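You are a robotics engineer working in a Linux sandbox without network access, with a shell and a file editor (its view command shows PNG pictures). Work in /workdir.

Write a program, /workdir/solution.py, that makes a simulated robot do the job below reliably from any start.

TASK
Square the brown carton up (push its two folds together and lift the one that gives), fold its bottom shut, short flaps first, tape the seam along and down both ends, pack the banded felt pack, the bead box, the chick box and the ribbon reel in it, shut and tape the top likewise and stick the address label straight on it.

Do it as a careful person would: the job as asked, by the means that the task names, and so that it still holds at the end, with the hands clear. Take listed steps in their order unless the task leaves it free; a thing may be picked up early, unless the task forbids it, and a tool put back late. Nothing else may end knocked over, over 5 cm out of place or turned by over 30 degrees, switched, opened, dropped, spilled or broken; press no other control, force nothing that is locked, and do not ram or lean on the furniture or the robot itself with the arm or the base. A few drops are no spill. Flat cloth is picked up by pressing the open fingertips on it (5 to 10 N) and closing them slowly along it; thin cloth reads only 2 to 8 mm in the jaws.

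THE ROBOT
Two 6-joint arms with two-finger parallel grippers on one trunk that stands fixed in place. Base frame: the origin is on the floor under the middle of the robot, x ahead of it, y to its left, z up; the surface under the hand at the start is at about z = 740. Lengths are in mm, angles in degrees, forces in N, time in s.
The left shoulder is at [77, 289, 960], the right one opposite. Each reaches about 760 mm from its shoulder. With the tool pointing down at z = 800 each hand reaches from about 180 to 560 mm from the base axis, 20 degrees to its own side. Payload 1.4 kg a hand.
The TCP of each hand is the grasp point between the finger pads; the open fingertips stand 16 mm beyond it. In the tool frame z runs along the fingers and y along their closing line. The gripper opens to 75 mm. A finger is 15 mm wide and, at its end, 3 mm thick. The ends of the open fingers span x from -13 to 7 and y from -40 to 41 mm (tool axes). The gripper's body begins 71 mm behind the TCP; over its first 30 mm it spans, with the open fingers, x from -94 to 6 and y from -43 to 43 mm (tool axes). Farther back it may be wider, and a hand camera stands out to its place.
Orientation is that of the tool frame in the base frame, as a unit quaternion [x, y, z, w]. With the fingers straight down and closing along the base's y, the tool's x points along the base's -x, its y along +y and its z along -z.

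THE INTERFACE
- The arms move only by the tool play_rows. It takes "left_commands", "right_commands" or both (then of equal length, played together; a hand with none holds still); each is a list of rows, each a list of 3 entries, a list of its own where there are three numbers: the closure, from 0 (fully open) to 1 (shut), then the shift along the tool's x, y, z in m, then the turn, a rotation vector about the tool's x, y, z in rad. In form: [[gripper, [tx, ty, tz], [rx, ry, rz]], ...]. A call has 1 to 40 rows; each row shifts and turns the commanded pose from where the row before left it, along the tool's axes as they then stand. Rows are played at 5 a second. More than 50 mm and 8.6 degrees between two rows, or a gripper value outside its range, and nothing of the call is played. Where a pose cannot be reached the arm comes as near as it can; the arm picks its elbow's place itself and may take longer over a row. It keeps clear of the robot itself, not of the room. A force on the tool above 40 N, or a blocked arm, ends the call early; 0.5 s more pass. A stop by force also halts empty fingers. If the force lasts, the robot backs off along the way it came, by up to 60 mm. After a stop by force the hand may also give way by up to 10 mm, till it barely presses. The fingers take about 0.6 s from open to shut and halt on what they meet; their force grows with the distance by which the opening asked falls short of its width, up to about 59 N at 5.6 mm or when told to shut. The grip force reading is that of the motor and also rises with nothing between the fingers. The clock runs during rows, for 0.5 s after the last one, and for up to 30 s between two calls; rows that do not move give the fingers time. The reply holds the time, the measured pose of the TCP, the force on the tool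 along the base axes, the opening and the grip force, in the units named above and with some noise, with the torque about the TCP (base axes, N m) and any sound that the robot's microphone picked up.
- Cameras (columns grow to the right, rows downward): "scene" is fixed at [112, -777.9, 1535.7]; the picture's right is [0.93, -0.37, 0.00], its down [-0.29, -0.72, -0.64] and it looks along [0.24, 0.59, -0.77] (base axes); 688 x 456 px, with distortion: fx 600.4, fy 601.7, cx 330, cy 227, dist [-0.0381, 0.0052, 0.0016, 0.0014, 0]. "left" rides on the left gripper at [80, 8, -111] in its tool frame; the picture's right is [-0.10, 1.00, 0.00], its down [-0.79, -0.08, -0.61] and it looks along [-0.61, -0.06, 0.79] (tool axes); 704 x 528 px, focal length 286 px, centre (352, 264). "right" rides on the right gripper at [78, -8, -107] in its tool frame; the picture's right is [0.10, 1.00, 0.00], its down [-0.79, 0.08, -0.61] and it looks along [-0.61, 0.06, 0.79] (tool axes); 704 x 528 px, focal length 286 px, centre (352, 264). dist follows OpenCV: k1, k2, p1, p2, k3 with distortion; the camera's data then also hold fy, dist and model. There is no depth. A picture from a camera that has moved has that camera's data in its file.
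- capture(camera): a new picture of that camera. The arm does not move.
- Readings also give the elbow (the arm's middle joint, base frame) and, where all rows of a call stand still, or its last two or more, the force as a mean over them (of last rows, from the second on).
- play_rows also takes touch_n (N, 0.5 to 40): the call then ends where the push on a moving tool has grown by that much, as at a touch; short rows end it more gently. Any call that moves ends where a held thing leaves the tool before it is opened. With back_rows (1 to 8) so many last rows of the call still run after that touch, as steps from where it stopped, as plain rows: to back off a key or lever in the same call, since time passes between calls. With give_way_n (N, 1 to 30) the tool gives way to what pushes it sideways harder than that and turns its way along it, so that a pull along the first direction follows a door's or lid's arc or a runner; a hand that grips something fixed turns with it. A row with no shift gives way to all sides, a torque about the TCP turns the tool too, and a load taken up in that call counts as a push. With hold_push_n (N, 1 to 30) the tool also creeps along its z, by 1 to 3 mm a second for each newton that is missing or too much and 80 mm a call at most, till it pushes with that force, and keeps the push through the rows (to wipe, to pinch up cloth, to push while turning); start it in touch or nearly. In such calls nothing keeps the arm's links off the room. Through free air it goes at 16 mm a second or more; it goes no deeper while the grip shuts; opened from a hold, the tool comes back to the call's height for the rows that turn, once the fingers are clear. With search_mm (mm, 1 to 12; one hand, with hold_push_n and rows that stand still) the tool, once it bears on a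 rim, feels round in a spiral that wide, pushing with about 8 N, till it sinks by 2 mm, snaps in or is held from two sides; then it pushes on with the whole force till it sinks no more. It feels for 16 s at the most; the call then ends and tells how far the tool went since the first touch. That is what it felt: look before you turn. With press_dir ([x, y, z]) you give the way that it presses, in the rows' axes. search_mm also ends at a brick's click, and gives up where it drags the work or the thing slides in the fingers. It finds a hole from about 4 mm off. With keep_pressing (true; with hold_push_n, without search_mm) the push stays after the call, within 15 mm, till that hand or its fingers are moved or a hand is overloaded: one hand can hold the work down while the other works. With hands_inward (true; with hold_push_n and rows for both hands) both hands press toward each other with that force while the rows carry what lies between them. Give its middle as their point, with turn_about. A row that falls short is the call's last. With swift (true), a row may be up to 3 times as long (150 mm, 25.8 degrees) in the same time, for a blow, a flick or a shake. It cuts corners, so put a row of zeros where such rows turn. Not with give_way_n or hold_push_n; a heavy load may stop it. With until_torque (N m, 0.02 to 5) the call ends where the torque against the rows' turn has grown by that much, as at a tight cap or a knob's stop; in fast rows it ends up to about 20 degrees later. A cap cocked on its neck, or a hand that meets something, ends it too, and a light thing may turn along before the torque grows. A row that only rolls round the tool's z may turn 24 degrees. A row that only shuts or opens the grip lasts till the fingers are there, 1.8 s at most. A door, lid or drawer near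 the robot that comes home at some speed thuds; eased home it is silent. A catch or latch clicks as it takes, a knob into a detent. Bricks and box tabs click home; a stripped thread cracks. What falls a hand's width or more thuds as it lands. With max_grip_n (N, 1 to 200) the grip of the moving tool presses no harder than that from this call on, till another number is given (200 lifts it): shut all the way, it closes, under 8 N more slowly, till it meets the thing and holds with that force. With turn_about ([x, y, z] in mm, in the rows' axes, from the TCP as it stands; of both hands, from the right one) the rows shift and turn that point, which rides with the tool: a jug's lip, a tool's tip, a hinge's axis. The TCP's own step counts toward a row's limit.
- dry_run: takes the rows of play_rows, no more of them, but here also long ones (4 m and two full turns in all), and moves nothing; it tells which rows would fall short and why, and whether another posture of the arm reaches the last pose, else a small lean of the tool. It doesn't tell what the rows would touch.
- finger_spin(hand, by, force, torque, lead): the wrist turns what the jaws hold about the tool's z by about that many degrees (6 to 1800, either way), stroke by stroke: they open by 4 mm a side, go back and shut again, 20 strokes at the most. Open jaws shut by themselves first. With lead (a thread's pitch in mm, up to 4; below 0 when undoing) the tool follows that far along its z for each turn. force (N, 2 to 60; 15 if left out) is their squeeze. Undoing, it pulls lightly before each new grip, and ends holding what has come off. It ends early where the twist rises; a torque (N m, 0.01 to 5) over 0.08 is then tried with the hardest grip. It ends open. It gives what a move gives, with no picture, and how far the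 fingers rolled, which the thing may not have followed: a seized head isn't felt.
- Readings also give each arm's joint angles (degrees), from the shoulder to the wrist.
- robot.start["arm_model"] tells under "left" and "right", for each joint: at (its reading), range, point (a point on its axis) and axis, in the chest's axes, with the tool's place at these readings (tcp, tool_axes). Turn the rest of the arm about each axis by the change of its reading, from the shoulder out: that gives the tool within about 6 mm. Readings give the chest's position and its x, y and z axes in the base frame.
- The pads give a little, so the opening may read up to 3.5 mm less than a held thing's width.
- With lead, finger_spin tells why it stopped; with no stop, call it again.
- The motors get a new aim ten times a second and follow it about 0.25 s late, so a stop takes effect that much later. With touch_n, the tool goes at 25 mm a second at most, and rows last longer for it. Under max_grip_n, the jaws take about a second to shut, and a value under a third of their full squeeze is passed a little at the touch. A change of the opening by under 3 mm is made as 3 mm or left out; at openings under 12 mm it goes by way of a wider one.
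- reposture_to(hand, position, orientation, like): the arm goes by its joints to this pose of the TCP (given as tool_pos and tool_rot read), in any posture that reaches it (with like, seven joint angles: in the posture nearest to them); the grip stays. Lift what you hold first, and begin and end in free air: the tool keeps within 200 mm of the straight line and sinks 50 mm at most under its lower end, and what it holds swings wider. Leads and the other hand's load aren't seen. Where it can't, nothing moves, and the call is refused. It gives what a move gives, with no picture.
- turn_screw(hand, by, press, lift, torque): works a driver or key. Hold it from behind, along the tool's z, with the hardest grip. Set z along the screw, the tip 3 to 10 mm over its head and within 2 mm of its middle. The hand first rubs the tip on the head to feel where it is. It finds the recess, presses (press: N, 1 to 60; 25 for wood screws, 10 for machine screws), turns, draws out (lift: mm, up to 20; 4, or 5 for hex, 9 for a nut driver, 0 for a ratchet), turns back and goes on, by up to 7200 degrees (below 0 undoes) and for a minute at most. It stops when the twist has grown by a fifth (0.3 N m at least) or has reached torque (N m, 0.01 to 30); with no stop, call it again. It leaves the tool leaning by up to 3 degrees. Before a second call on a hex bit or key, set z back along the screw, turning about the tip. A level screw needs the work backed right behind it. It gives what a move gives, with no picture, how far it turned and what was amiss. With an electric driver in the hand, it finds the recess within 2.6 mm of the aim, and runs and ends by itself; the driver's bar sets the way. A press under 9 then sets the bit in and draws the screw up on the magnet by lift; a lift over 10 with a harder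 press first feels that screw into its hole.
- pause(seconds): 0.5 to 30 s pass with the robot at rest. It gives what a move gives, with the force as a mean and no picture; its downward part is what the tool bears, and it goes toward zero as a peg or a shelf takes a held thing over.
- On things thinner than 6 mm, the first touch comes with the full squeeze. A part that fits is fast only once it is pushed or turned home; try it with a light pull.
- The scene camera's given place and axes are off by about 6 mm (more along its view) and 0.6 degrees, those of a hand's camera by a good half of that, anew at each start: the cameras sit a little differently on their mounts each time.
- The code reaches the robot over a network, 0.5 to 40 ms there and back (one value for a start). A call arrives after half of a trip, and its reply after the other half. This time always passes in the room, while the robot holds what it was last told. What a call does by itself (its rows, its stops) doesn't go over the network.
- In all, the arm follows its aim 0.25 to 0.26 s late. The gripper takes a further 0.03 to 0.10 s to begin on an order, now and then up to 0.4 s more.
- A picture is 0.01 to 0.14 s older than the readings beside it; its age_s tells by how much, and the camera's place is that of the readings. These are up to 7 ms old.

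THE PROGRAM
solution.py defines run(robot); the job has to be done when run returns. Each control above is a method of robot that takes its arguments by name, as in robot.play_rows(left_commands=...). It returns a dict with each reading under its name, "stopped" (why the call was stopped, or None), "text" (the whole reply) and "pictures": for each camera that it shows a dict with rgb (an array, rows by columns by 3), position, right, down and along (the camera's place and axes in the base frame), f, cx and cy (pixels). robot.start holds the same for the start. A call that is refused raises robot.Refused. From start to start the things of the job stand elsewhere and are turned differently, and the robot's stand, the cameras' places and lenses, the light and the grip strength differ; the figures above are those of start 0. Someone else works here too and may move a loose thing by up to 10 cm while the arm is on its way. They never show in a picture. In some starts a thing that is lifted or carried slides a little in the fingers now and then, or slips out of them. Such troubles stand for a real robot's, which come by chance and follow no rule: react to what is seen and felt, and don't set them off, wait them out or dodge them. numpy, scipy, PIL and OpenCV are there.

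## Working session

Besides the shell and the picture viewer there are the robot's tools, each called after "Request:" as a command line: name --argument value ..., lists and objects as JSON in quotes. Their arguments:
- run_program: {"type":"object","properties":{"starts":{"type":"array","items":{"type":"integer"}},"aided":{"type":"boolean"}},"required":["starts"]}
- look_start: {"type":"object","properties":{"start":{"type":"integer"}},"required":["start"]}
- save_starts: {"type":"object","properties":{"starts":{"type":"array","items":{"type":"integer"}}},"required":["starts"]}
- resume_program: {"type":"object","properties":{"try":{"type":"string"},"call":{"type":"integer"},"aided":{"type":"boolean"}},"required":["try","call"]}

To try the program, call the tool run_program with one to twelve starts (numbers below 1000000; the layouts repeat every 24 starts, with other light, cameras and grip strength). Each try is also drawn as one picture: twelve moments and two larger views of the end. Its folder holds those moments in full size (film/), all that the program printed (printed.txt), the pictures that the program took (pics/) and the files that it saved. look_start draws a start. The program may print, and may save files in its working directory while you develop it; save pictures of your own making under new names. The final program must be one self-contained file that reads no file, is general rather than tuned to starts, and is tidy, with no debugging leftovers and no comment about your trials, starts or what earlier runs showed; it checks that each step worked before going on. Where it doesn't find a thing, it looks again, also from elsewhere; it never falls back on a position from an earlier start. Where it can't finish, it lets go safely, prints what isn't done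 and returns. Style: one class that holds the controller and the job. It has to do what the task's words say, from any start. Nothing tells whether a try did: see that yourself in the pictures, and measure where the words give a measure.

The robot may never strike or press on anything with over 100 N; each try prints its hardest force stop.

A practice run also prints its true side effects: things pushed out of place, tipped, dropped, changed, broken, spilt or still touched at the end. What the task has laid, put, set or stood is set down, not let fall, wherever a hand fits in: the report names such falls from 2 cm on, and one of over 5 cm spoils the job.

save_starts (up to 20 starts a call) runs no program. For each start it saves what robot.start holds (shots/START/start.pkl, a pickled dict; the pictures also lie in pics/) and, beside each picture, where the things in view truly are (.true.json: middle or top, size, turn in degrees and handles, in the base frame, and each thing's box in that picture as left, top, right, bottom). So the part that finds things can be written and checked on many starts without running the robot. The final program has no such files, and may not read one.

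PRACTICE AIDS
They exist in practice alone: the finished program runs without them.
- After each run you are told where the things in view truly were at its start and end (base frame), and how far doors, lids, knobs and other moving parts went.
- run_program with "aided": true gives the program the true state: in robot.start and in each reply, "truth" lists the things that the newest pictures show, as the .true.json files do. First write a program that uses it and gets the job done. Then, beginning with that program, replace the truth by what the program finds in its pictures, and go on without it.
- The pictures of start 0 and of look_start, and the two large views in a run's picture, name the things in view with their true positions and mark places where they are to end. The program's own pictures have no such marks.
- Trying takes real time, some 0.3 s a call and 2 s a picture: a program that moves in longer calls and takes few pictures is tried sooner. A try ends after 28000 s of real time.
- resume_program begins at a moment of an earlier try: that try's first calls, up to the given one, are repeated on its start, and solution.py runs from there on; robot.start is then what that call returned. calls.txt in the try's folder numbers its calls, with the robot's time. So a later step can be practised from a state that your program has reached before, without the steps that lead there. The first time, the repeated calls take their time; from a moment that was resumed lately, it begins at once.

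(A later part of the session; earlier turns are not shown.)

View /workdir/v/lay.png

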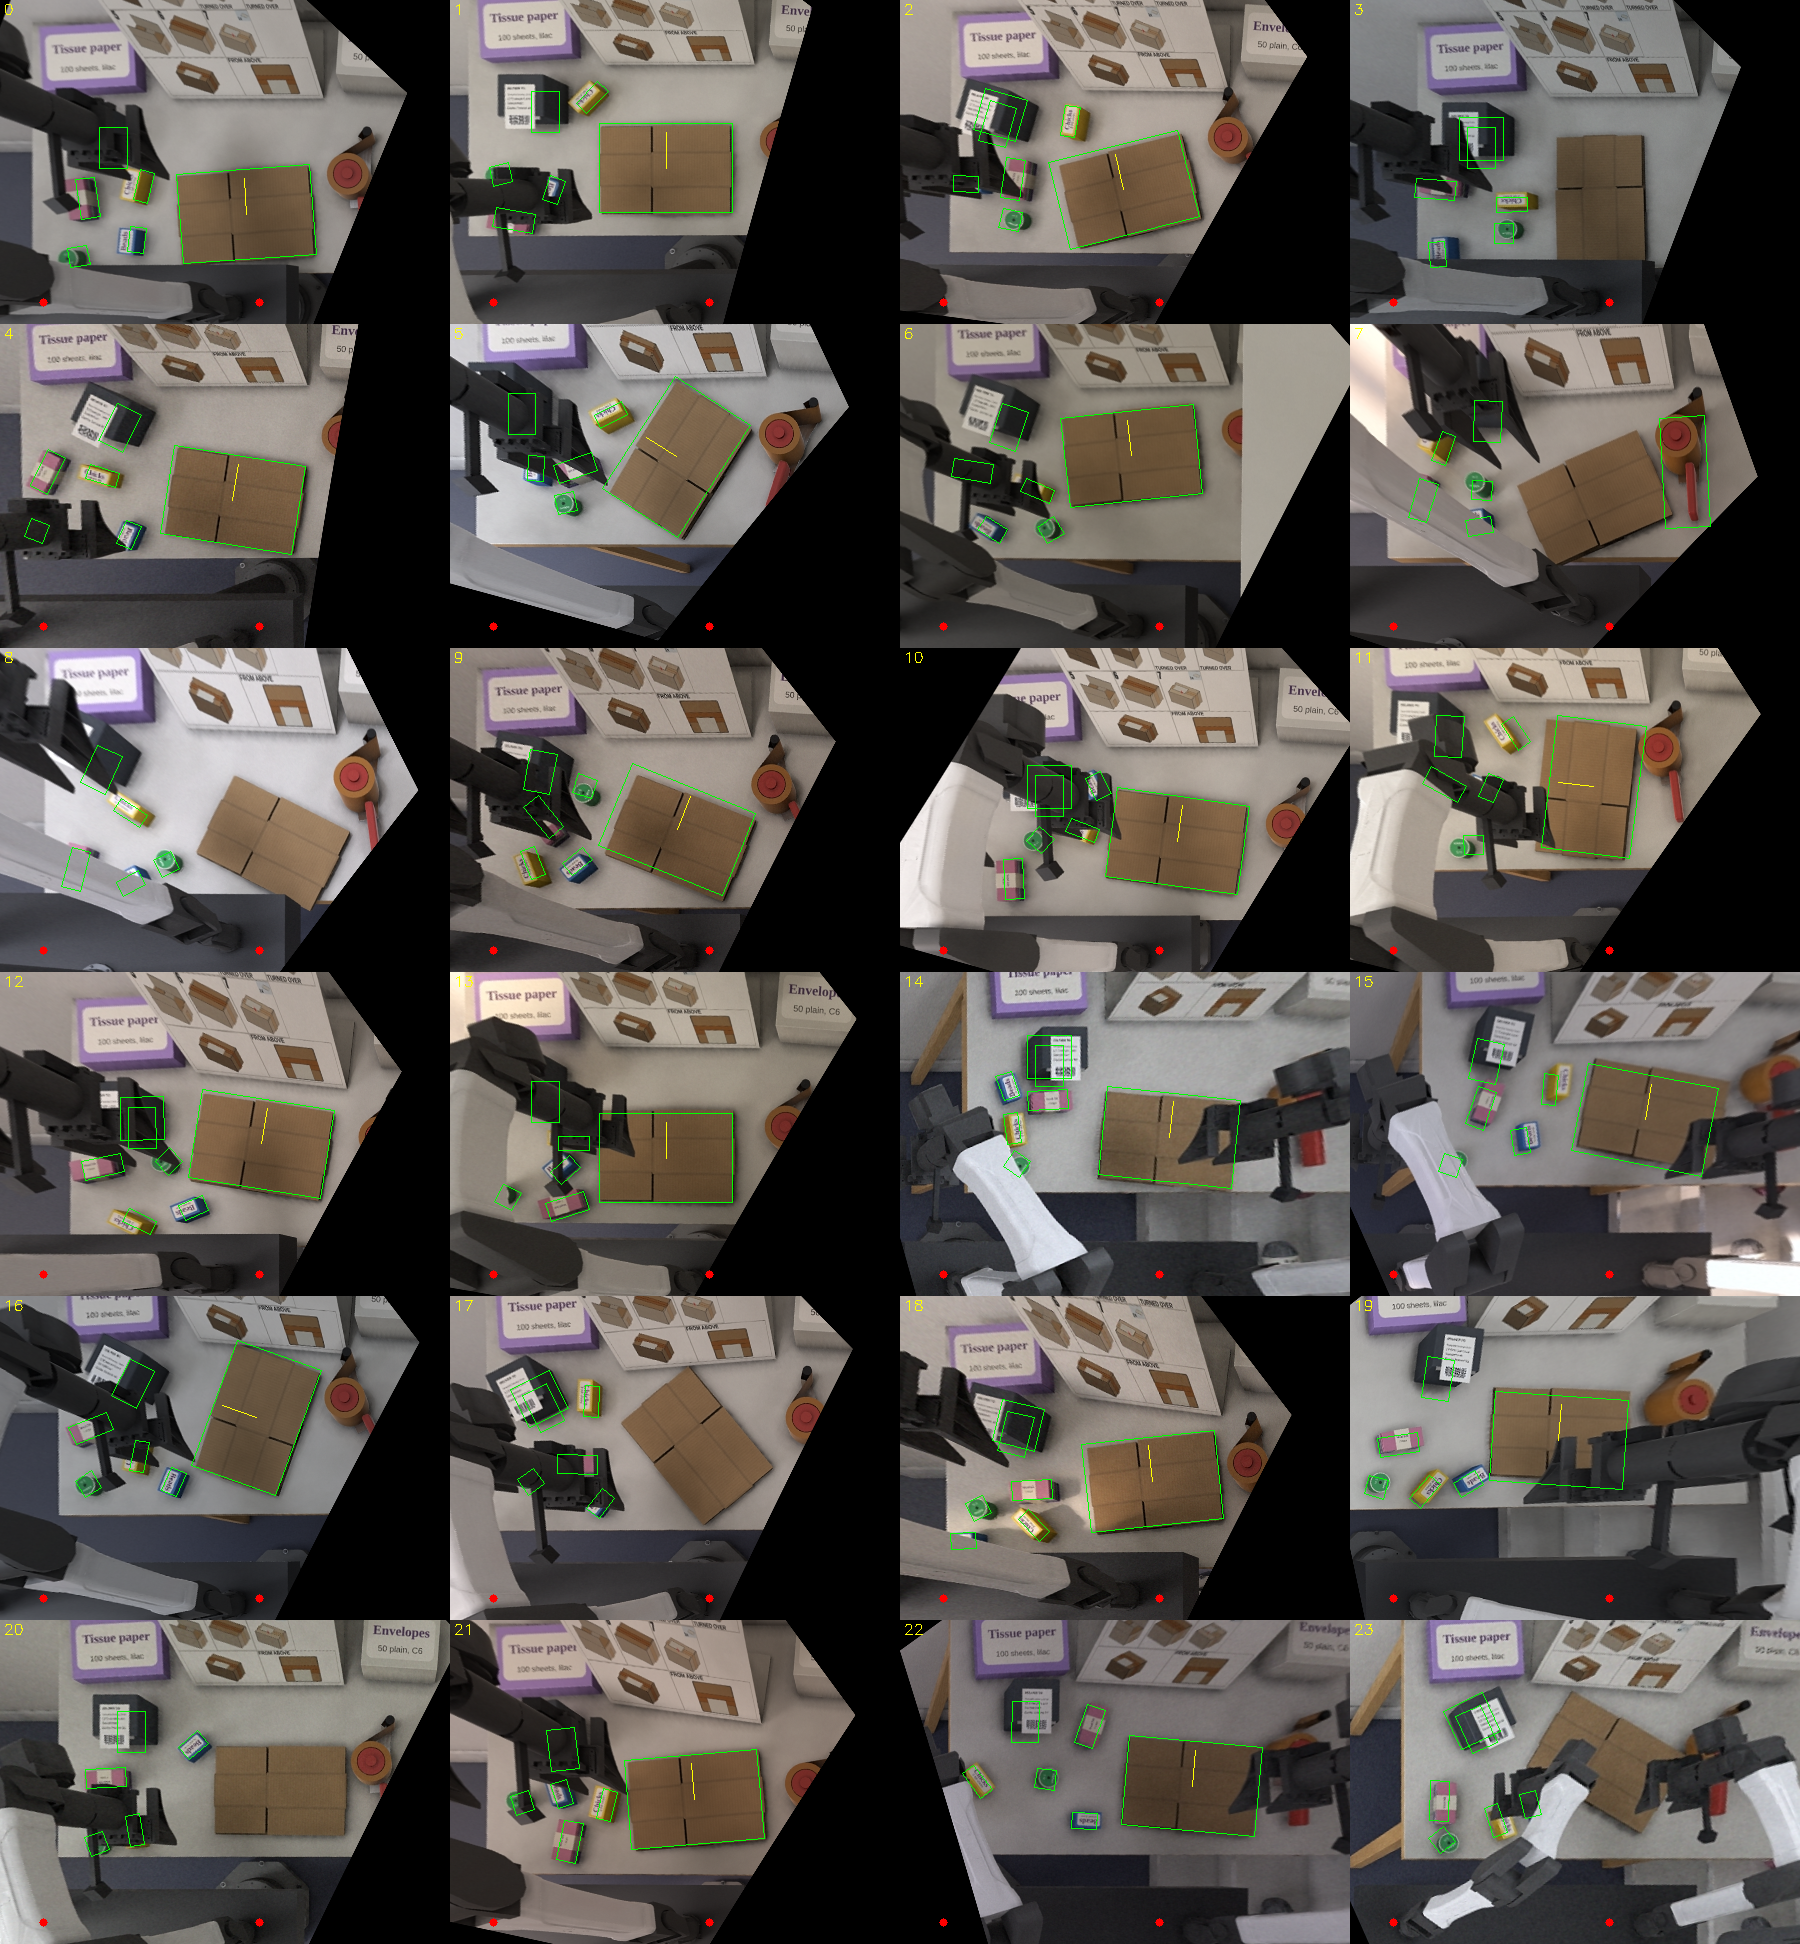

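View /workdir/start0/pics/000_scene.png

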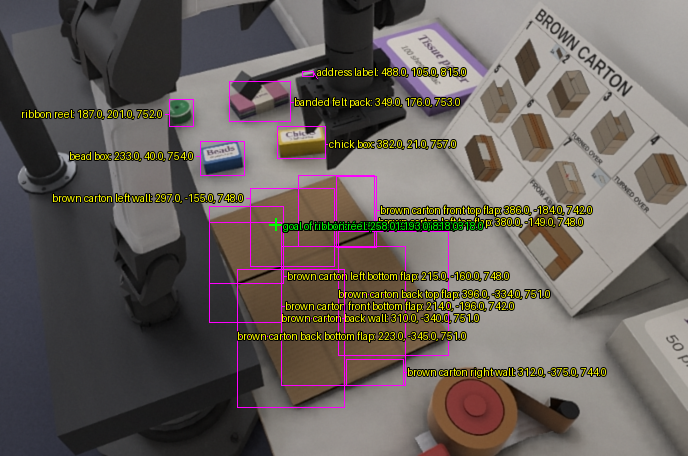

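```bash
cd /workdir; tail -n 22 runs/080_start1/log.txt | cut -c1-220; ls runs/080_start1 runs/080_start1/film
```

```text
k8 [-4 -3 2][-3 -6 -0] [-2 2 -4][3 6 0] 133 313.4 BOX [440 -96 915] az153 x[0.38 -0.19 -0.90]z[-0.81 0.41 -0.43] bbf:90 btf:1 fbf:90 ftf:1 lbf:90 rbf:90 rw:90
k9 [-3 -3 2][-2 -7 0] [-5 3 -2][4 7 -0] 134 314.7 BOX [449 -97 899] az151 x[0.20 -0.11 -0.97]z[-0.88 0.42 -0.23] bbf:90 btf:1 fbf:90 ftf:1 lbf:90 rbf:90 rw:90
k10 [-4 -3 -0][-1 -7 0] [-6 3 1][3 7 -0] 135 316.0 BOX [458 -98 875] az89 x[-0.00 -0.04 -1.00]z[-0.92 0.39 -0.01] bbf:90 btf:1 fbf:90 ftf:1 lbf:90 rbf:90
k11 [-3 -3 1][-1 -8 -0] [-3 2 -1][3 7 -0] 136 317.1 BOX [457 -97 854] az72 x[-0.00 -0.00 -1.00]z[-0.94 0.35 -0.00] bbf:90 btf:1 fbf:90 ftf:1 lbf:90 rbf:90 rw:90
k12 [-5 -1 -5][2 -0 0] [-1 1 -3][-0 -0 -1] 137 318.5 BOX [457 -97 853] az47 x[0.00 0.00 -1.00]z[-0.94 0.35 -0.00] bbf:90 btf:1 fbf:90 ftf:1 lbf:90 rbf:90 rw:90
k13 [-5 -2 -4][1 0 0] [1 0 -2][-1 -1 -2] 138 319.6 BOX [457 -97 853] az115 x[-0.00 0.00 -1.00]z[-0.94 0.35 0.00] bbf:90 btf:1 fbf:90 ftf:1 lbf:90 rbf:90
(array([459.76923096, -98.66791726, 853.5       ]), array([[-0.34202014, -0.        ,  0.93969262],
       [-0.93969262, -0.        , -0.34202014],
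       [-0.        , -1.        ,  0.        ]]))
139 319.6 BOX [457 -97 853] az115 x[-0.00 0.00 -1.00]z[-0.94 0.35 0.00] bbf:90 btf:1 fbf:90 ftf:1 lbf:90 rbf:90
   right cost 9.1 margin 16 z [0.77 0.58 -0.28] [0.52 0.62 -0.59] x [0.47 -0.80 -0.38] [-0.38 -0.45 -0.81] steps [0 0 0 13 13 13 13 13 0 0]
k1 [-1 -2 -1][3 1 -1] 142 333.1 BOX [458 -97 853] az45 x[0.00 0.00 -1.00]z[-0.94 0.34 -0.00] bbf:90 btf:1 fbf:90 ftf:1 lbf:90
k2 [1 -1 -6][-5 -2 2] 143 334.4 BOX [458 -97 854] az157 x[-0.01 0.00 -1.00]z[-0.94 0.34 0.01] bbf:90 btf:1 fbf:90 ftf:1 lbf:90 ltf:-1
k3 [1 -3 -11][-5 -3 3] 145 336.8 BOX [419 -89 863] az163 x[-0.45 0.14 -0.88]z[-0.83 0.31 0.47] bbf:90 btf:1 fbf:90 ftf:1 lbf:90
k4 [-2 -3 -7][0 -0 0] 146 338.1 BOX [413 -92 858] az158 x[-0.59 0.24 -0.77]z[-0.70 0.31 0.64] bbf:90 btf:1 fbf:90 ftf:1 lbf:90 ltf:-1
k5 [-2 -4 -4][1 1 -0] 147 339.4 BOX [411 -96 847] az153 x[-0.69 0.35 -0.63]z[-0.55 0.29 0.78] bbf:90 btf:1 fbf:90 ftf:1 lbf:90 ltf:-2
k6 [-2 -3 -1][1 0 -1] 148 340.8 BOX [409 -98 833] az148 x[-0.76 0.47 -0.44]z[-0.38 0.22 0.90] bbf:90 btf:1 fbf:90 ftf:1 lbf:90 ltf:-1
k7 [-2 -3 -1][1 0 -1] 149 342.2 BOX [402 -100 812] az144 x[-0.79 0.57 -0.22]z[-0.18 0.12 0.98] bbf:90 btf:1 fbf:90 ftf:1 lbf:90 rbf:90
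k8 [-3 -2 -0][1 1 -1] 150 343.7 BOX [396 -101 790] az140  bbf:90 btf:1 fbf:90 ftf:1 lbf:90 rbf:90
k9 [4 -1 19][5 4 -6] 151 344.6 BOX [404 -98 790] az139  bbf:90 btf:1 fbf:90 ftf:1 lbf:90 rbf:90
k10 [3 1 3][-1 -1 0] 153 347.3 BOX [404 -98 790] az139  bbf:90 btf:1 fbf:90 ftf:1 lbf:90 rbf:90
154 347.3 BOX [404 -98 790] az139  bbf:90 btf:1 fbf:90 ftf:1 lbf:90 rbf:90
runs/080_start1:
calls.txt
film
film.png
log.txt
pics
printed.txt
s6.pkl
s6.png
s7.pkl
s7.png
solution.py
state

runs/080_start1/film:
00_136s.png
01_152s.png
02_170s.png
03_189s.png
04_214s.png
05_226s.png
06_254s.png
07_268s.png
08_293s.png
09_320s.png
10_337s.png
11_347s.png
```

View /workdir/v/board.png

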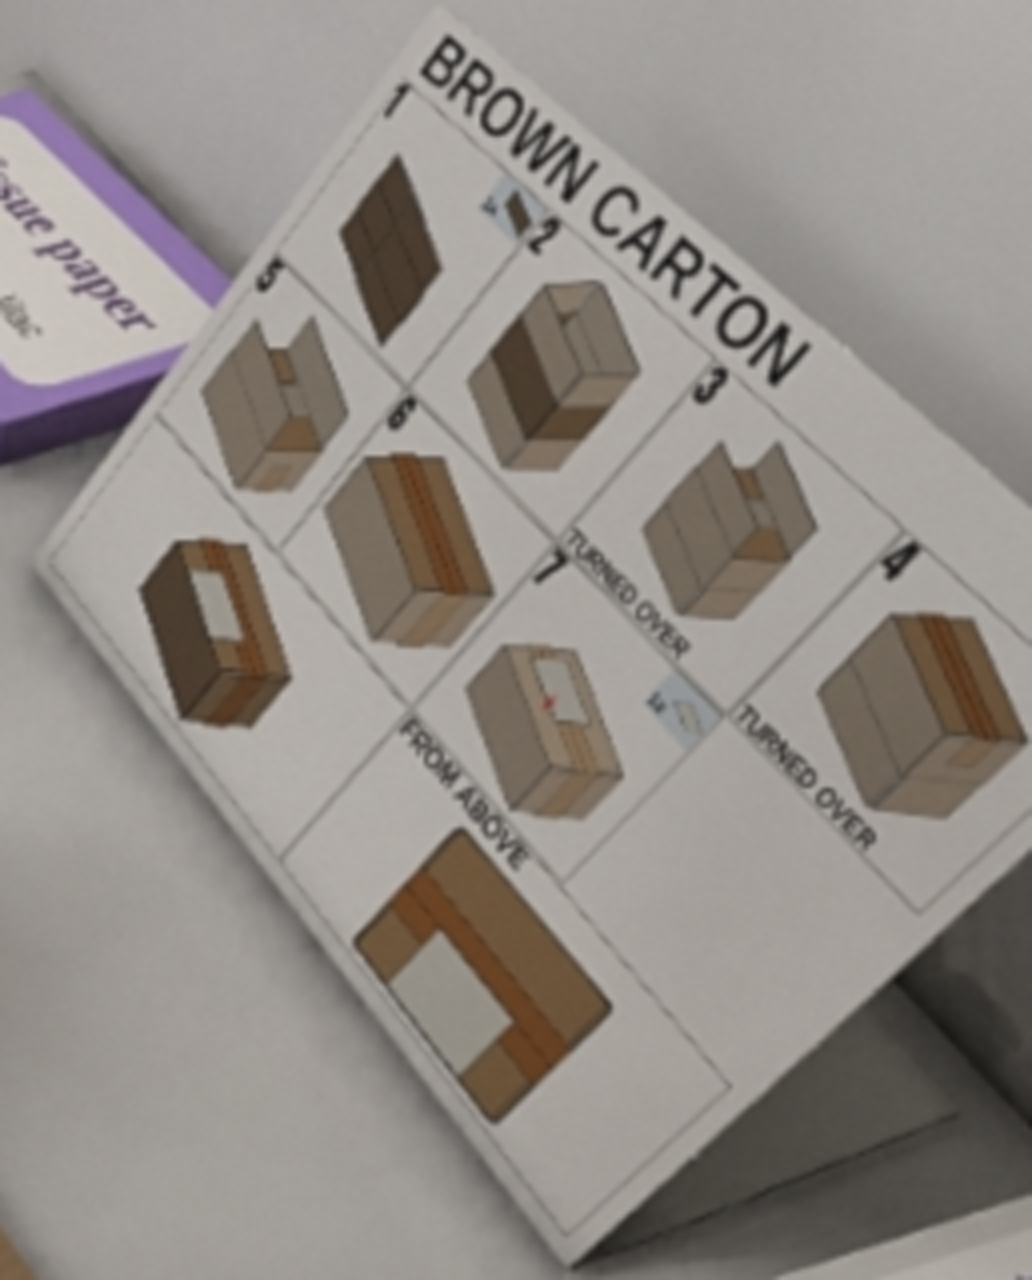

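```bash
cd /workdir; python3 - <<'E'
import re
p='src/80_pack.py'; s=open(p).read()
s=s.replace("TIP + (half[0] > half[1]) * -4 * X","TIP + (4 if half[0] > half[1] else -1) * X")
s=s.replace("axes @ vec(4 - point[0], side * out, 0)","axes @ vec(6, side * out, 0)")
s=s.replace("floor + 2 + np.abs","floor + 4 + np.abs")
s=s.replace("half[2] - 18,","half[2] - 16,")
open(p,'w').write(s)
E
cat > /tmp/s7.py <<'E'
import sys; sys.path.insert(0,'/workdir')
from x3 import *
g=Dev(None,CAL1,at=(80,154)); g.park('right'); g.blocks={k:g.blocks[k] for k in('table','stand')}
for p in((400,-17),(370,-47),(330,-79),(300,-60),(300,0),(350,0),(400,40),(250,-80)):
 for az in(90,115,140,165,190):
  box=standing(p,az,50); box=box[0],frame(Z,box[1][:,0]); g.blocks['carton']=whole_carton(box,(0,FLAP)); out=[]
  for name in GOODS:
    half=GOODS[name]
    grip=(A(3.5,0,half[2]),frame(-Z,X)); b=filled(half); g.load['left']=np.column_stack([grip[0]+b[:,:3]@grip[1].T,b[:,3]])
    try:
        v=g.plan_stow(box,name,grip); bl=open_carton(box,dict.fromkeys(FLAPS,0))
        out.append('%3.0f m%2.0f g%d'%(v['cost'],margin(v['q']).min(),g.clearance('left',v['q'],bl,v['opening']).min()))
    except Trouble as e: out.append('    -     ')
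    g.load['left']=np.zeros((0,4))
  print(p,'%.0f'%np.hypot(p[0]-60,p[1]-300),az,*out,sep=' | ')
E
cd /tmp; OMP_NUM_THREADS=1 python3 s7.py 2>&1 | head -70
```

```text
(400, -17) | 465 | 90 |  23 m20 g4 |  12 m20 g6 |     -      |     -     
(400, -17) | 465 | 115 |     -      |  12 m16 g6 |     -      |     -     
(400, -17) | 465 | 140 |     -      |     -      |     -      |     -     
(400, -17) | 465 | 165 |     -      |     -      |  21 m15 g3 |  11 m15 g7
(400, -17) | 465 | 190 |     -      |     -      |  19 m19 g4 |  11 m18 g7
(370, -47) | 465 | 90 |  24 m19 g2 |  12 m19 g6 |     -      |     -     
(370, -47) | 465 | 115 |     -      |  12 m14 g6 |     -      |     -     
(370, -47) | 465 | 140 |     -      |     -      |     -      |  17 m 5 g7
(370, -47) | 465 | 165 |     -      |     -      |  19 m19 g4 |  11 m19 g7
(370, -47) | 465 | 190 |     -      |     -      |  19 m20 g4 |  11 m13 g7
(330, -79) | 465 | 90 |  29 m22 g0 |  12 m17 g6 |     -      |     -     
(330, -79) | 465 | 115 |     -      |  13 m13 g6 |     -      |     -     
(330, -79) | 465 | 140 |     -      |     -      |     -      |  12 m13 g7
(330, -79) | 465 | 165 |     -      |     -      |  19 m23 g4 |  11 m15 g7
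(330, -79) | 465 | 190 |     -      |     -      |  19 m21 g4 |  11 m14 g7
(300, -60) | 433 | 90 |     -      |  12 m21 g6 |     -      |  17 m 6 g7
(300, -60) | 433 | 115 |     -      |  12 m17 g6 |     -      |  11 m14 g7
(300, -60) | 433 | 140 |     -      |  12 m13 g6 |     -      |  11 m18 g7
(300, -60) | 433 | 165 |     -      |  18 m 6 g5 |  19 m27 g4 |  11 m19 g7
(300, -60) | 433 | 190 |     -      |     -      |  19 m22 g4 |  11 m16 g7
(300, 0) | 384 | 90 |  27 m21 g1 |  12 m25 g6 |     -      |  11 m13 g7
(300, 0) | 384 | 115 |     -      |  12 m19 g6 |     -      |  11 m17 g7
(300, 0) | 384 | 140 |     -      |  12 m22 g6 |     -      |  11 m14 g7
(300, 0) | 384 | 165 |     -      |  12 m15 g6 |  19 m30 g4 |  11 m23 g7
(300, 0) | 384 | 190 |     -      |     -      |  19 m25 g4 |  11 m19 g7
(350, 0) | 417 | 90 |  23 m19 g3 |  12 m13 g6 |     -      |  15 m 7 g7
(350, 0) | 417 | 115 |     -      |  12 m17 g6 |     -      |  11 m14 g7
(350, 0) | 417 | 140 |     -      |  12 m20 g6 |     -      |  11 m23 g7
(350, 0) | 417 | 165 |     -      |  12 m13 g6 |  19 m26 g3 |  11 m18 g7
(350, 0) | 417 | 190 |     -      |     -      |  19 m30 g4 |  11 m14 g7
(400, 40) | 428 | 90 |  23 m20 g4 |  12 m15 g6 |     -      |  27 m 2 g5
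(400, 40) | 428 | 115 |     -      |  12 m18 g6 |     -      |  15 m 7 g7
(400, 40) | 428 | 140 |     -      |  12 m21 g6 |     -      |  11 m15 g7
(400, 40) | 428 | 165 |     -      |  13 m12 g6 |  24 m18 g1 |  11 m20 g7
(400, 40) | 428 | 190 |     -      |  24 m 5 g2 |  19 m28 g4 |  11 m20 g7
(250, -80) | 425 | 90 |     -      |  12 m19 g6 |     -      |  12 m10 g7
(250, -80) | 425 | 115 |     -      |  12 m23 g6 |     -      |  11 m18 g7
(250, -80) | 425 | 140 |     -      |  12 m14 g6 |  23 m32 g1 |  11 m15 g7
(250, -80) | 425 | 165 |     -      |  21 m 8 g1 |  19 m30 g4 |  11 m22 g7
(250, -80) | 425 | 190 |     -      |     -      |  19 m24 g4 |  11 m18 g7
```

```bash
cat > /tmp/s8.py <<'E'
import sys; sys.path.insert(0,'/workdir')
from x3 import *
g=Dev(None,CAL1,at=(80,154)); g.park('right'); g.blocks={k:g.blocks[k] for k in('table','stand')}
def plan(hand,knots,point,opening,beside=None,**k):
    for i in(6,7,8):
        k=knots[i]; q=g.solve(hand,k['place'],k['axes'],point).reshape(-1,6); c,r=g.balls(hand,q,opening); gap=block_gaps(c,k['blocks'])-r
        j=gap.min(1).argmax(); b=gap[j].argsort()[:3]; print('  ',i,f0(q[j]),[(int(n),f0(box[1].T@(c[j,n]-box[0])),int(r[n]),int(gap[j,n])) for n in b],len(r))
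    return None
g.plan=plan
for p,az in(((350,0),140),((300,0),115),((400,-17),140)):
  box=standing(p,az,50); box=box[0],frame(Z,box[1][:,0]); g.blocks['carton']=whole_carton(box,(0,FLAP)); out=[]
  for name in('felt pack','chick box'):
    half=GOODS[name]; print(p,az,name)
    grip=(A(3.5,0,half[2]),frame(-Z,X)); b=filled(half); g.load['left']=np.column_stack([grip[0]+b[:,:3]@grip[1].T,b[:,3]])
    try: v=g.plan_stow(box,name,grip)
    except Trouble as e: pass
E
cd /tmp; OMP_NUM_THREADS=1 python3 s8.py 2>&1 | head -70
```

```text
(350, 0) 140 felt pack
   6 [49 53 64 66 108 9] [(38, '[80 -33 112]', 22, 8), (39, '[80 14 127]', 22, 8), (30, '[87 42 101]', 13, 9)] 70
   7 [48 54 67 62 108 8] [(51, '[-82 -12 127]', 24, 4), (60, '[110 -34 170]', 42, 7), (39, '[80 21 107]', 22, 7)] 70
   8 [48 56 68 58 108 8] [(60, '[110 -31 150]', 42, -12), (51, '[-82 -10 107]', 24, 3), (38, '[80 -25 72]', 22, 7)] 70
(350, 0) 140 chick box
   6 [44 44 76 54 78 5] [(51, '[-92 -4 149]', 24, 9), (37, '[7 -52 103]', 13, 9), (36, '[32 -51 105]', 13, 10)] 70
   7 [42 52 69 59 72 2] [(51, '[-82 5 134]', 24, 6), (39, '[80 20 98]', 22, 7), (38, '[80 -28 114]', 22, 8)] 70
   8 [42 53 71 56 72 2] [(60, '[110 19 159]', 42, -3), (51, '[-82 5 114]', 24, 4), (39, '[80 20 78]', 22, 7)] 70
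(300, 0) 115 felt pack
   6 [56 40 87 50 108 -10] [(38, '[80 -29 112]', 22, 8), (39, '[80 19 127]', 22, 8), (30, '[87 47 101]', 13, 9)] 70
   7 [56 42 88 46 108 -10] [(51, '[-82 -12 127]', 24, 4), (38, '[80 -27 92]', 22, 7), (39, '[80 21 107]', 22, 7)] 70
   8 [55 45 89 43 108 -11] [(60, '[109 -13 156]', 42, -6), (51, '[-82 -10 107]', 24, 3), (39, '[80 23 87]', 22, 7)] 70
(300, 0) 115 chick box
   6 [51 38 87 54 77 -14] [(51, '[-92 -4 149]', 24, 9), (37, '[7 -52 103]', 13, 9), (36, '[32 -51 105]', 13, 10)] 70
   7 [49 47 79 60 73 -17] [(51, '[-82 7 134]', 24, 6), (38, '[80 -25 114]', 22, 7), (39, '[80 22 98]', 22, 7)] 70
   8 [50 48 81 57 73 -17] [(60, '[107 37 153]', 42, -9), (51, '[-82 5 114]', 24, 3), (39, '[80 20 78]', 22, 7)] 70
(400, -17) 140 felt pack
   6 [45 70 31 81 108 5] [(38, '[80 -25 112]', 22, 8), (39, '[80 23 127]', 22, 8), (34, '[87 -32 74]', 13, 9)] 70
   7 [46 70 35 77 108 5] [(51, '[-82 -14 127]', 24, 4), (60, '[110 -33 171]', 42, 7), (39, '[80 19 107]', 22, 7)] 70
   8 [45 71 38 73 108 5] [(60, '[110 -28 151]', 42, -11), (51, '[-82 -10 107]', 24, 4), (39, '[80 23 87]', 22, 8)] 70
(400, -17) 140 chick box
   6 [42 58 50 66 78 2] [(51, '[-92 -4 149]', 24, 9), (37, '[7 -52 103]', 13, 9), (36, '[32 -51 105]', 13, 10)] 70
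   7 [40 69 36 76 72 -0] [(51, '[-82 5 134]', 24, 6), (39, '[80 20 98]', 22, 7), (38, '[80 -28 114]', 22, 8)] 70
   8 [40 70 39 72 72 -0] [(60, '[110 21 158]', 42, -4), (51, '[-82 5 114]', 24, 4), (39, '[80 20 78]', 22, 7)] 70
```

```bash
cd /workdir; python3 - <<'E'
p='src/80_pack.py'; s=open(p).read()
s=s.replace("half[2] - 16,","half[2] - 13,")
s=s.replace("floor + 4 + np.abs","floor + 3 + np.abs")
s=s.replace("""            pitch, roll, ahead, back = combinations(np.arange(0, height / 5 + 1, 5), (18, 12) if height > 30 else (18,),
                                                    np.arange(0, height / 6 + 1, 8), np.linspace(0, min(height / 3, out), 4))
            knots.append(dict(place=place + height * Z + times(ahead, axes[:, 0]) - times(side * back, axes[:, 1]), blocks=blocks,
                              axes=axes @ turn(X, side * roll) @ turn(Y, -pitch) @ frame(-Z, -X)))
""","""            pitch, ahead, back, rise = combinations(np.arange(0, height / 5 + 1, 5), np.arange(0, height / 6 + 1, 8),
                                                    np.linspace(0, min(height / 3, out), 4), (0,) if height else (0, 3, 6, 9))
            knots.append(dict(place=place + times(height + rise, Z) + times(ahead, axes[:, 0]) - times(side * back, axes[:, 1]),
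                              axes=axes @ turn(X, side * 18) @ turn(Y, -pitch) @ frame(-Z, -X), blocks=blocks, dislike=rise / 3))
""")
s=s.replace("(205, 170, 135, 105, 80, 60, 40, 20, 0)","(205, 170, 135, 105, 80, 60, 40, 22, 0)")
open(p,'w').write(s)
p='src/30_control.py'; s=open(p).read()
s=s.replace("neck + link @ vec(-60, 0, 0)","neck + link @ vec(-63, 0, 0)").replace("np.r_[local[:, 3], 42, 32, 42,","np.r_[local[:, 3], 36, 32, 42,")
open(p,'w').write(s)
E
sed -i 's/grip=(A(3.5,0,half\[2\])/grip=(A(3.5,0,16+half[2]-13)/; s/for az in(90,115,140,165,190)/for az in(110,125,140,155)/' /tmp/s7.py; cd /tmp; OMP_NUM_THREADS=1 python3 s7.py 2>&1 | head -70
```

```text
(400, -17) | 465 | 110 |  22 m18 g4 |  10 m12 g7 |     -      |     -     
(400, -17) | 465 | 125 |  24 m14 g3 |  11 m15 g7 |     -      |     -     
(400, -17) | 465 | 140 |  40 m 3 g3 |  16 m 3 g7 |  27 m 5 g3 |  14 m 3 g8
(400, -17) | 465 | 155 |     -      |     -      |  20 m16 g4 |   9 m15 g8
(370, -47) | 465 | 110 |  22 m16 g3 |  10 m20 g7 |     -      |     -     
(370, -47) | 465 | 125 |  25 m10 g4 |  11 m12 g7 |     -      |     -     
(370, -47) | 465 | 140 |     -      |     -      |  21 m10 g4 |  10 m 9 g8
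(370, -47) | 465 | 155 |     -      |     -      |  20 m14 g4 |   8 m16 g8
(330, -79) | 465 | 110 |  23 m15 g4 |  11 m19 g7 |     -      |     -     
(330, -79) | 465 | 125 |  30 m 6 g4 |  12 m 9 g7 |  27 m 5 g3 |  14 m 3 g7
(330, -79) | 465 | 140 |     -      |     -      |  20 m16 g3 |   9 m14 g8
(330, -79) | 465 | 155 |     -      |     -      |  19 m17 g4 |   8 m21 g8
(300, -60) | 433 | 110 |  23 m19 g4 |  10 m13 g7 |  22 m16 g3 |   8 m15 g8
(300, -60) | 433 | 125 |  25 m13 g4 |  10 m20 g7 |  20 m23 g4 |   8 m15 g7
(300, -60) | 433 | 140 |  31 m15 g0 |  10 m17 g7 |  19 m17 g4 |   8 m15 g8
(300, -60) | 433 | 155 |     -      |  11 m12 g7 |  19 m23 g3 |   8 m17 g8
(300, 0) | 384 | 110 |  22 m26 g4 |  10 m21 g7 |  22 m19 g4 |   8 m14 g8
(300, 0) | 384 | 125 |  24 m21 g3 |  10 m16 g7 |  20 m14 g3 |   8 m14 g8
(300, 0) | 384 | 140 |  27 m14 g2 |  10 m22 g7 |  19 m21 g4 |   8 m15 g8
(300, 0) | 384 | 155 |     -      |  10 m14 g7 |  19 m26 g4 |   8 m20 g7
(350, 0) | 417 | 110 |  21 m25 g4 |  10 m19 g7 |  22 m14 g4 |   8 m13 g8
(350, 0) | 417 | 125 |  23 m19 g4 |  10 m13 g7 |  21 m20 g4 |   8 m14 g8
(350, 0) | 417 | 140 |  25 m14 g3 |  10 m20 g7 |  19 m14 g3 |   8 m22 g8
(350, 0) | 417 | 155 |     -      |  10 m19 g7 |  19 m21 g4 |   8 m15 g8
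(400, 40) | 428 | 110 |  22 m26 g4 |  10 m21 g7 |  25 m10 g2 |  12 m 9 g8
(400, 40) | 428 | 125 |  23 m21 g4 |  10 m15 g7 |  22 m14 g4 |   8 m12 g8
(400, 40) | 428 | 140 |  24 m14 g3 |  10 m22 g7 |  20 m21 g3 |   8 m16 g8
(400, 40) | 428 | 155 |  29 m16 g1 |  10 m19 g7 |  19 m15 g4 |   8 m21 g8
(250, -80) | 425 | 110 |  24 m18 g4 |  10 m25 g7 |  21 m22 g4 |   8 m13 g8
(250, -80) | 425 | 125 |  26 m12 g3 |  10 m18 g7 |  19 m15 g4 |   8 m15 g7
(250, -80) | 425 | 140 |     -      |  10 m17 g7 |  19 m21 g4 |   8 m15 g8
(250, -80) | 425 | 155 |     -      |  10 m12 g7 |  19 m26 g4 |   8 m21 g8
```

```bash
cd /workdir; cat > /tmp/s9.py <<'E'
import sys; sys.path.insert(0,'/workdir')
from x3 import *
for k in range(24):
    g=Dev(None,None,at=k); T=g.T
    def p(n):
        t=T.get(n); return '%4d %4d %4d'%(*t['centre'][:2],t['yaw']) if t and 'yaw' in t else '      ?       '
    print('%2d'%k,*[p(n) for n in('brown carton','banded felt pack','bead box','chick box','ribbon reel','address label')],sep=' |')
E
cd /tmp; python3 s9.py
```

```text
 0 | 433 -105  -90 | 288  242   80 | 372  131  160 | 629   25  136 | 415  279  103 | 588  155  -90
 1 | 433 -105  -90 | 288  242   80 | 372  131  160 | 629   25  136 | 415  279  103 | 588  155  -90
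 2 | 355 -129  -76 | 403  106   -8 | 389  236  -91 | 563  -53  -10 | 288  113   78 | 555  149 -106
 3 |      ?        | 374  183   85 | 194  177    4 | 331  -30   91 | 252   -7   90 | 488   55  -90
 4 | 422 -153  -99 | 489  286  -27 | 314   62  156 | 478  135 -107 | 326  317 -111 | 611   87 -117
 5 | 468 -168  -33 | 499   71  109 | 498  181   -4 | 647  -27  117 | 402   99  102 | 651  220  -90
 6 | 526 -149  -84 | 492  219 -100 | 328  162   57 | 436   37 -113 | 327    1 -147 | 613  117 -108
 7 |      ?        | 409  217  163 | 338   60  -82 | 555  160  -20 | 438   53   87 | 630   37  -92
 8 |      ?        | 285  208  165 | 245   56  -61 | 441   57 -123 | 299  -43   27 | 562  138 -115
 9 | 424 -142 -112 | 430  159   39 | 307   66  129 | 303  190   21 | 516   45  161 | 556  169 -101
10 | 374 -277  -98 | 258  103 -178 | 517 -132   26 | 393  -88 -112 | 366   30  -42 | 488    5  -90
11 | 440 -248   -7 | 520  158 -119 | 511   28  -23 | 663  -40   34 | 353   76  -89 | 654  144  -93
12 | 434 -232  -99 | 359  135  -78 | 245 -118  112 | 207   32   64 | 374  -50  134 | 467   25  -89
13 | 383 -105  -90 | 249   94  108 | 350  100  -49 | 423   76  -90 | 273  259 -118 | 538  155  -90
14 | 448 -254  -96 | 545    8  -87 | 583  121   19 | 466  107    8 | 367   96  146 | 638    5  -90
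15 | 504 -326 -101 | 522   56  160 | 429  -54    8 | 573 -135  174 | 362  141   72 | 652   41 -103
16 | 491 -267  -20 | 532  167  -68 | 384  -63  158 | 454   33  -11 | 377  174  122 | 656   50 -117
17 |      ?        | 432   65   89 | 324    1  -38 | 607   26  177 | 384  195  126 | 590  160  -64
18 | 377 -207  -84 | 361   54  -86 | 220  243   93 | 263   48   44 | 311  202  116 | 516   98 -104
19 | 503  -85  -94 | 486  285  -82 | 377   92  120 | 356  211  140 | 369  346  164 | 669  175  -98
20 |      ?        | 460  125   93 | 552 -117  131 | 316   45 -170 | 279  151  -70 | 588   55  -90
21 | 395 -184  -85 | 284   87  -11 | 418  108 -162 | 385  -16  -13 | 392  219  -72 | 540  106  -83
22 | 445 -317  -95 | 603 -108  -18 | 342  -93   87 | 451  205 -143 | 458   15  172 | 617   71  -91
23 |      ?        | 398  172   -2 | 387  -82 -166 | 343   15 -161 | 288  165  129 | 596   69  -65
```

```bash
cd /workdir; python3 - <<'E'
p='src/80_pack.py'
open(p,'w').write('''
    # ------------------------------------------------------------------ the goods

    def plan_pick(self, hand, name, block, lean):
        """A way down to a thing, which the jaws take across its width; the hand leans by so much at the most."""
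        centre, axes, half = block
        tilt, roll, spin = combinations(np.arange(-lean, lean + 1, 4), (-10, 0, 10) if lean > 10 else (0,),
                                        range(0, 360, 15 if half[0] == half[1] else 180))
        tool = axes @ turn(Z, spin) @ DOWN @ turn(Y, tilt) @ turn(X, roll)
        tip = TIP + times(np.where(half[0] > half[1], 4, -1), X)
        depth = np.minimum(13 + np.abs(roll) / 2 + np.abs(tilt) / 10, 2 * half[2] - 5 - np.abs(roll) / 2 - 10 * np.abs(sin(tilt)))
        place = centre + times(half[2] - depth, Z)
        knots = [dict(place=place + times(height, unit(Z - tool[:, :, 2])), axes=tool, blocks=self.surroundings(name),
                      dislike=np.abs(tilt) / 6 + np.abs(roll) / 3) for height in (80, 40, 0)]
        return self.plan(hand, knots, tip, min(2 * half[1] + 22, STROKE), PARKED, rigid=True, touching=True)

    def pick(self, hand, name, lean):
        """Take a thing and tell its centre and axes in the tool's frame."""
        way = self.approach(name, lambda: {hand: self.plan_pick(hand, name, self.blocks[name], lean)})[hand]
        centre, axes, half = self.blocks[name]
        self.follow({hand: way}, [1], mm=15)
        self.settle(hand, way["q"][2])
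        position, tool = self.pose(hand)
        if abs(self.jaws(hand, 0, max_grip_n=20) - 2 * half[1] + 2) > 6:
            self.let_go(hand, way["opening"])
            self.follow({hand: way}, [1, 0], mm=20)
            raise Trouble(f"the fingers missed the {name}")
        point, held = tool.T @ (centre - position) * vec(1, 0, 1), frame(tool[2] * vec(1, 0, 1), X + 0.01 * Z)
        balls = filled(half)
        self.holding[hand], self.load[hand] = True, np.column_stack([point + balls[:, :3] @ held.T, balls[:, 3]])
        self.forget(name)
        self.follow({hand: way}, [1, 0], mm=20)
        return point, held

    def let_go(self, hand, opening):
        self.holding[hand], self.load[hand] = False, np.zeros((0, 4))
        self.jaws(hand, opening, max_grip_n=200)

    def set_down(self, hand, name, grip, spots):
        """Set a held thing down at the first of some spots, each a place and a heading, that the hand can reach."""
        (point, held), half = grip, GOODS[name]
        for place, azimuth in spots:
            centre, axes = vec(*place, TABLE + half[2]), turn(Z, azimuth)
            tool = axes @ turn(Z, vec(0, 180)) @ held.T
            knots = [dict(place=centre + height * Z, axes=tool, blocks=self.surroundings("table")) for height in (70, 20, 0)]
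            way = self.plan(hand, knots, point, 2 * half[1] + 14, self.angles(OTHER[hand]), rigid=True)
            if way:
                break
        else:
            raise Trouble(f"there is no room for the {name}")
        self.arrive({hand: {**way, "opening": 0}})
        self.follow({hand: way}, [1], mm=15)
        self.settle(hand, way["q"][2])
        self.let_go(hand, way["opening"])
        self.blocks[name] = centre, axes, half
        self.follow({hand: way}, [1, 0], mm=20)

    def plan_stow(self, box, name, grip):
        """A way on which the left hand lowers a thing into the carton.

        The short flaps will sweep both ends of the carton, so the things lie in two stacks across its middle. The
        hand nearly fills the carton; it leans so as to reach the sides.
        """
        (centre, axes), (point, held), half = box, grip, GOODS[name]
        side, out, under = STOWAGE[name]
        floor = TABLE + FLOOR + (2 * GOODS[under][2] if under else 0)
        last = axes @ turn(X, side * 18) @ frame(-Z, -X)
        place = vec(*centre[:2], floor + 3 + np.abs(last[2] @ held) @ half) + axes @ vec(6, side * out, 0) - last @ (point * Z)
        blocks = self.surroundings("carton") + open_carton(box, dict.fromkeys(FLAPS, 0))
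        knots = []
        for height in (205, 170, 135, 105, 80, 60, 40, 22, 0):
            pitch, ahead, back, rise = combinations(np.arange(0, height / 5 + 1, 5), np.arange(0, height / 6 + 1, 8),
                                                    np.linspace(0, min(height / 3, out), 4), (0,) if height else (0, 3, 6, 9))
            knots.append(dict(place=place + times(height + rise, Z) + times(ahead, axes[:, 0]) - times(side * back, axes[:, 1]),
                              axes=axes @ turn(X, side * 18) @ turn(Y, -pitch) @ frame(-Z, -X), blocks=blocks, dislike=rise / 3))
        return {**self.plan_one("left", f"put the {name} in", knots, 0 * Z, 2 * half[1] + 7), "opening": 0}

    def stow(self, name, grip):
        ways = self.approach("carton", lambda: {"left": self.plan_stow(self.box, name, grip)})
        self.follow(ways, [1, 2], mm=16)
        trim = self.track(ways, range(3, 9), gain=0.5, most=4, mm=12)
        self.let_go("left", 2 * GOODS[name][1] + 7)
        self.follow(ways, range(7, -1, -1), trim=trim, mm=16)

    def plan_shift(self, hand, start, goal):
        """A way on which one hand takes the open carton by a flap and slides it to another place."""
        (centre, axes), (end, end_axes) = start, goal
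        flap, slant, side = combinations(range(4), range(-48, 49, 6), (1, -1))
        out = np.array([sign * np.eye(3)[axis] for axis, sign in FLAPS.values()])[flap.astype(int)]
        fingers = times(sin(slant), np.cross(Z, out)) - times(cos(slant), Z)
        grip, point = frame(fingers, times(side, np.cross(out, fingers))), out * (OUTSIDE - CARD / 2) + (SHORT_CREASE + FLAP - 14) * Z
        swing = arctan(*(axes[:, [1, 0]].T @ end_axes[:, 0]))
        knots = []
        for share, back in [(0, 65), (0, 0), (0.33, 0), (0.67, 0), (1, 0), (1, 65)]:
            c, a = centre + share * (end - centre), turn(Z, share * swing) @ axes
            knots.append(dict(place=c + apply(a, point - back * fingers), axes=a @ grip, dislike=np.abs(slant) / 40,
                              blocks=self.surroundings("carton") + open_carton((c, a), dict.fromkeys(FLAPS, 0))))
        return self.plan(hand, knots, 0 * Z, 44, PARKED, rigid=True)

    def shift(self, goal):
        ways = self.approach("carton", lambda: self.best_hand(lambda hand: self.plan_shift(hand, self.box, goal)))
        hand, = ways
        self.settle(hand, ways[hand]["q"][1])
        if not 0.8 < self.jaws(hand, 0) < 8:
            raise Trouble("the fingers missed the flap")
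        self.follow(ways, [2, 3, 4], mm=10)
        self.jaws(hand, 44)
        self.follow(ways, [5], mm=15)
        self.box, self.blocks["carton"] = goal, whole_carton(goal, (0, FLAP))
''')
p='src/30_control.py'; s=open(p).read()
s=s.replace('''    def settle(self, hand''','''    def best_hand(self, planner):
        """The cheaper of the two hands' ways."""
        ways = {hand: planner(hand) for hand in SIDE}
        hand = min(SIDE, key=lambda hand: ways[hand]["cost"] if ways[hand] else np.inf)
        return {hand: ways[hand]}

    def approach(self, name, planner):
        """Go to the start of ways to a thing and look at it from there; tells the ways for where it is then."""
        moved = np.inf
        for _ in range(5):
            ways = planner()
            if not all(ways.values()):
                raise Trouble(f"the hands find no way to the {name}")
            self.park(*[hand for hand in SIDE if hand not in ways])
            self.arrive(ways)
            if moved < 12:
                return ways
            moved = self.look_again(name, ways)
        raise Trouble(f"the {name} doesn't stay put")

    def settle(self, hand''')
s=s.replace('''        self.travel({hand: PARKED for hand in hands})''','''        goals = {hand: PARKED for hand in hands if np.abs(self.aim[hand] - PARKED).max() > 2}
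        if goals:
            self.travel(goals)''')
open(p,'w').write(s)
p='dev.py'; s=open(p).read()
s=s.replace("(at or 1)","(at if at is not None else 1)")
s=s.replace("    def true_things(s):",'''    def look_again(s,name,ways):
        if isinstance(s.robot,Mock): return 0
        s.snap(list(ways)[0])
        if name=='carton':
            c,B=s.true_box(); old=s.box; B=frame(Z,B[:,0]*np.sign(B[:,0]@old[1][:,0])); s.box=(c,B); return np.linalg.norm(c-old[0])
        old=s.blocks[name]; t=s.T['banded '*(name=='felt pack')+name]; s.blocks[name]=(A(*t['centre']),turn(Z,t['yaw']),GOODS[name]); return np.linalg.norm(old[0]-s.blocks[name][0])
    def goods(s):
        c,B=upright(*s.true_box())
        s.say(*['%s %s %.0f%s;'%(n.split()[-2],f0(B.T@(A(*t['centre'])-c)+Z*(c[2]-740)),t['yaw']-arctan(B[1,0],B[0,0]),'' if n in s.fresh else '(old)') for n,t in s.T.items() if n.replace('banded ','') in GOODS])
    def true_things(s):''')
open(p,'w').write(s)
E
cat > solution.py <<'E'
import sys; sys.path.insert(0,'/workdir')
from x3 import *
@guarded
def run(robot):
    g=Dev(robot,CAL1,at=(80,154)); loud(g); explain(g); g.forget('banded'); g.true_things()
    g.box=upright(*g.true_box()); g.park('right')
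    for name,spots in(('chick box',[((x,y),a) for x,y in((450,170),(440,190)) for a in(0,20,-20,40,-40,60,-60)]),('bead box',[((x,y),a) for x,y in((350,180),) for a in(0,20,-20,40,-40,60,-60)])):
        hand,=g.best_hand(lambda h:g.plan_pick(h,name,g.blocks[name],60)); grip=g.pick(hand,name,60); g.say(hand,name,f0(grip[0]),g.reading[hand+'_grip_width'])
        g.set_down(hand,name,grip,spots); g.snap(hand); print(g.T[name]['centre'],g.T[name]['yaw'],f0(g.blocks[name][0]))
    g.shift(upright(*standing((360,-15),128,50))); g.show('p0')
    for name in GOODS:
        grip=g.pick('left',name,0); g.say(name,f0(grip[0]),g.reading['left_grip_width']); g.watch=1; g.stow(name,grip); g.watch=0; g.snap('left','p_'+name[:4]); g.goods()
    g.shift(upright(*standing((405,-100),140,50))); g.show('p1'); g.goods()
E
./fk.sh 60 | grep -v '^k' | cut -c1-200
```

```text
 no way right
   knot 0 reach 0 free 0 apart 0 rigid 0 margin -18 gap -99 arms -99 [43 84 13 65 147 68]
   knot 1 reach 0 free 0 apart 0 rigid 0 margin -18 gap -99 arms -99 [42 88 13 59 146 65]
   knot 2 reach 0 free 0 apart 0 rigid 0 margin -18 gap -99 arms -99 [40 91 13 53 145 62]
   left cost 41.7 margin 21 z [0.58 -0.31 -0.75] [0.58 -0.31 -0.75] x [-0.55 0.53 -0.64] [-0.55 0.53 -0.64] steps [0 0]
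   left cost 41.7 margin 21 z [0.58 -0.31 -0.75] [0.58 -0.31 -0.75] x [-0.55 0.53 -0.64] [-0.55 0.53 -0.64] steps [0 0]
Traceback (most recent call last):
  File "/workdir/dev.py", line 125, in run
    try: f(robot)
         ~^^^^^^^
  File "/workdir/solution.py", line 8, in run
    hand,=g.best_hand(lambda h:g.plan_pick(h,name,g.blocks[name],60)); grip=g.pick(hand,name,60); g.say(hand,name,f0(grip[0]),g.reading[hand+'_grip_width'])
                                                                            ~~~~~~^^^^^^^^^^^^^^
  File "/workdir/core.py", line 1046, in pick
    raise Trouble(f"the fingers missed the {name}")
dev.Trouble: the fingers missed the chick box
```

```bash
cd /workdir; sed -i 's/if abs(self.jaws(hand, 0, max_grip_n=20) - 2 \* half\[1\] + 2) > 6:/if not 2 * half[1] - 8 < self.jaws(hand, 0, max_grip_n=20) < 2 * half[1] + 4:/' src/80_pack.py; ./fk.sh 200 | grep -v '^k' | uniq | cut -c1-150 | tail -n 42
```

```text
 no way right
   knot 0 reach 0 free 0 apart 0 rigid 0 margin -18 gap -99 arms -99 [43 84 13 65 147 68]
   knot 1 reach 0 free 0 apart 0 rigid 0 margin -18 gap -99 arms -99 [42 88 13 59 146 65]
   knot 2 reach 0 free 0 apart 0 rigid 0 margin -18 gap -99 arms -99 [40 91 13 53 145 62]
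   left cost 41.7 margin 21 z [0.58 -0.31 -0.75] [0.58 -0.31 -0.75] x [-0.55 0.53 -0.64] [-0.55 0.53 -0.64] steps [0 0]
Traceback (most recent call last):
  File "/workdir/dev.py", line 125, in run
    try: f(robot)
         ~^^^^^^^
  File "/workdir/solution.py", line 8, in run
    hand,=g.best_hand(lambda h:g.plan_pick(h,name,g.blocks[name],60)); grip=g.pick(hand,name,60); g.say(hand,name,f0(grip[0]),g.reading[hand+'_grip_wi
                                                                            ~~~~~~^^^^^^^^^^^^^^
  File "/workdir/core.py", line 1046, in pick
    raise Trouble(f"the fingers missed the {name}")
dev.Trouble: the fingers missed the chick box
```

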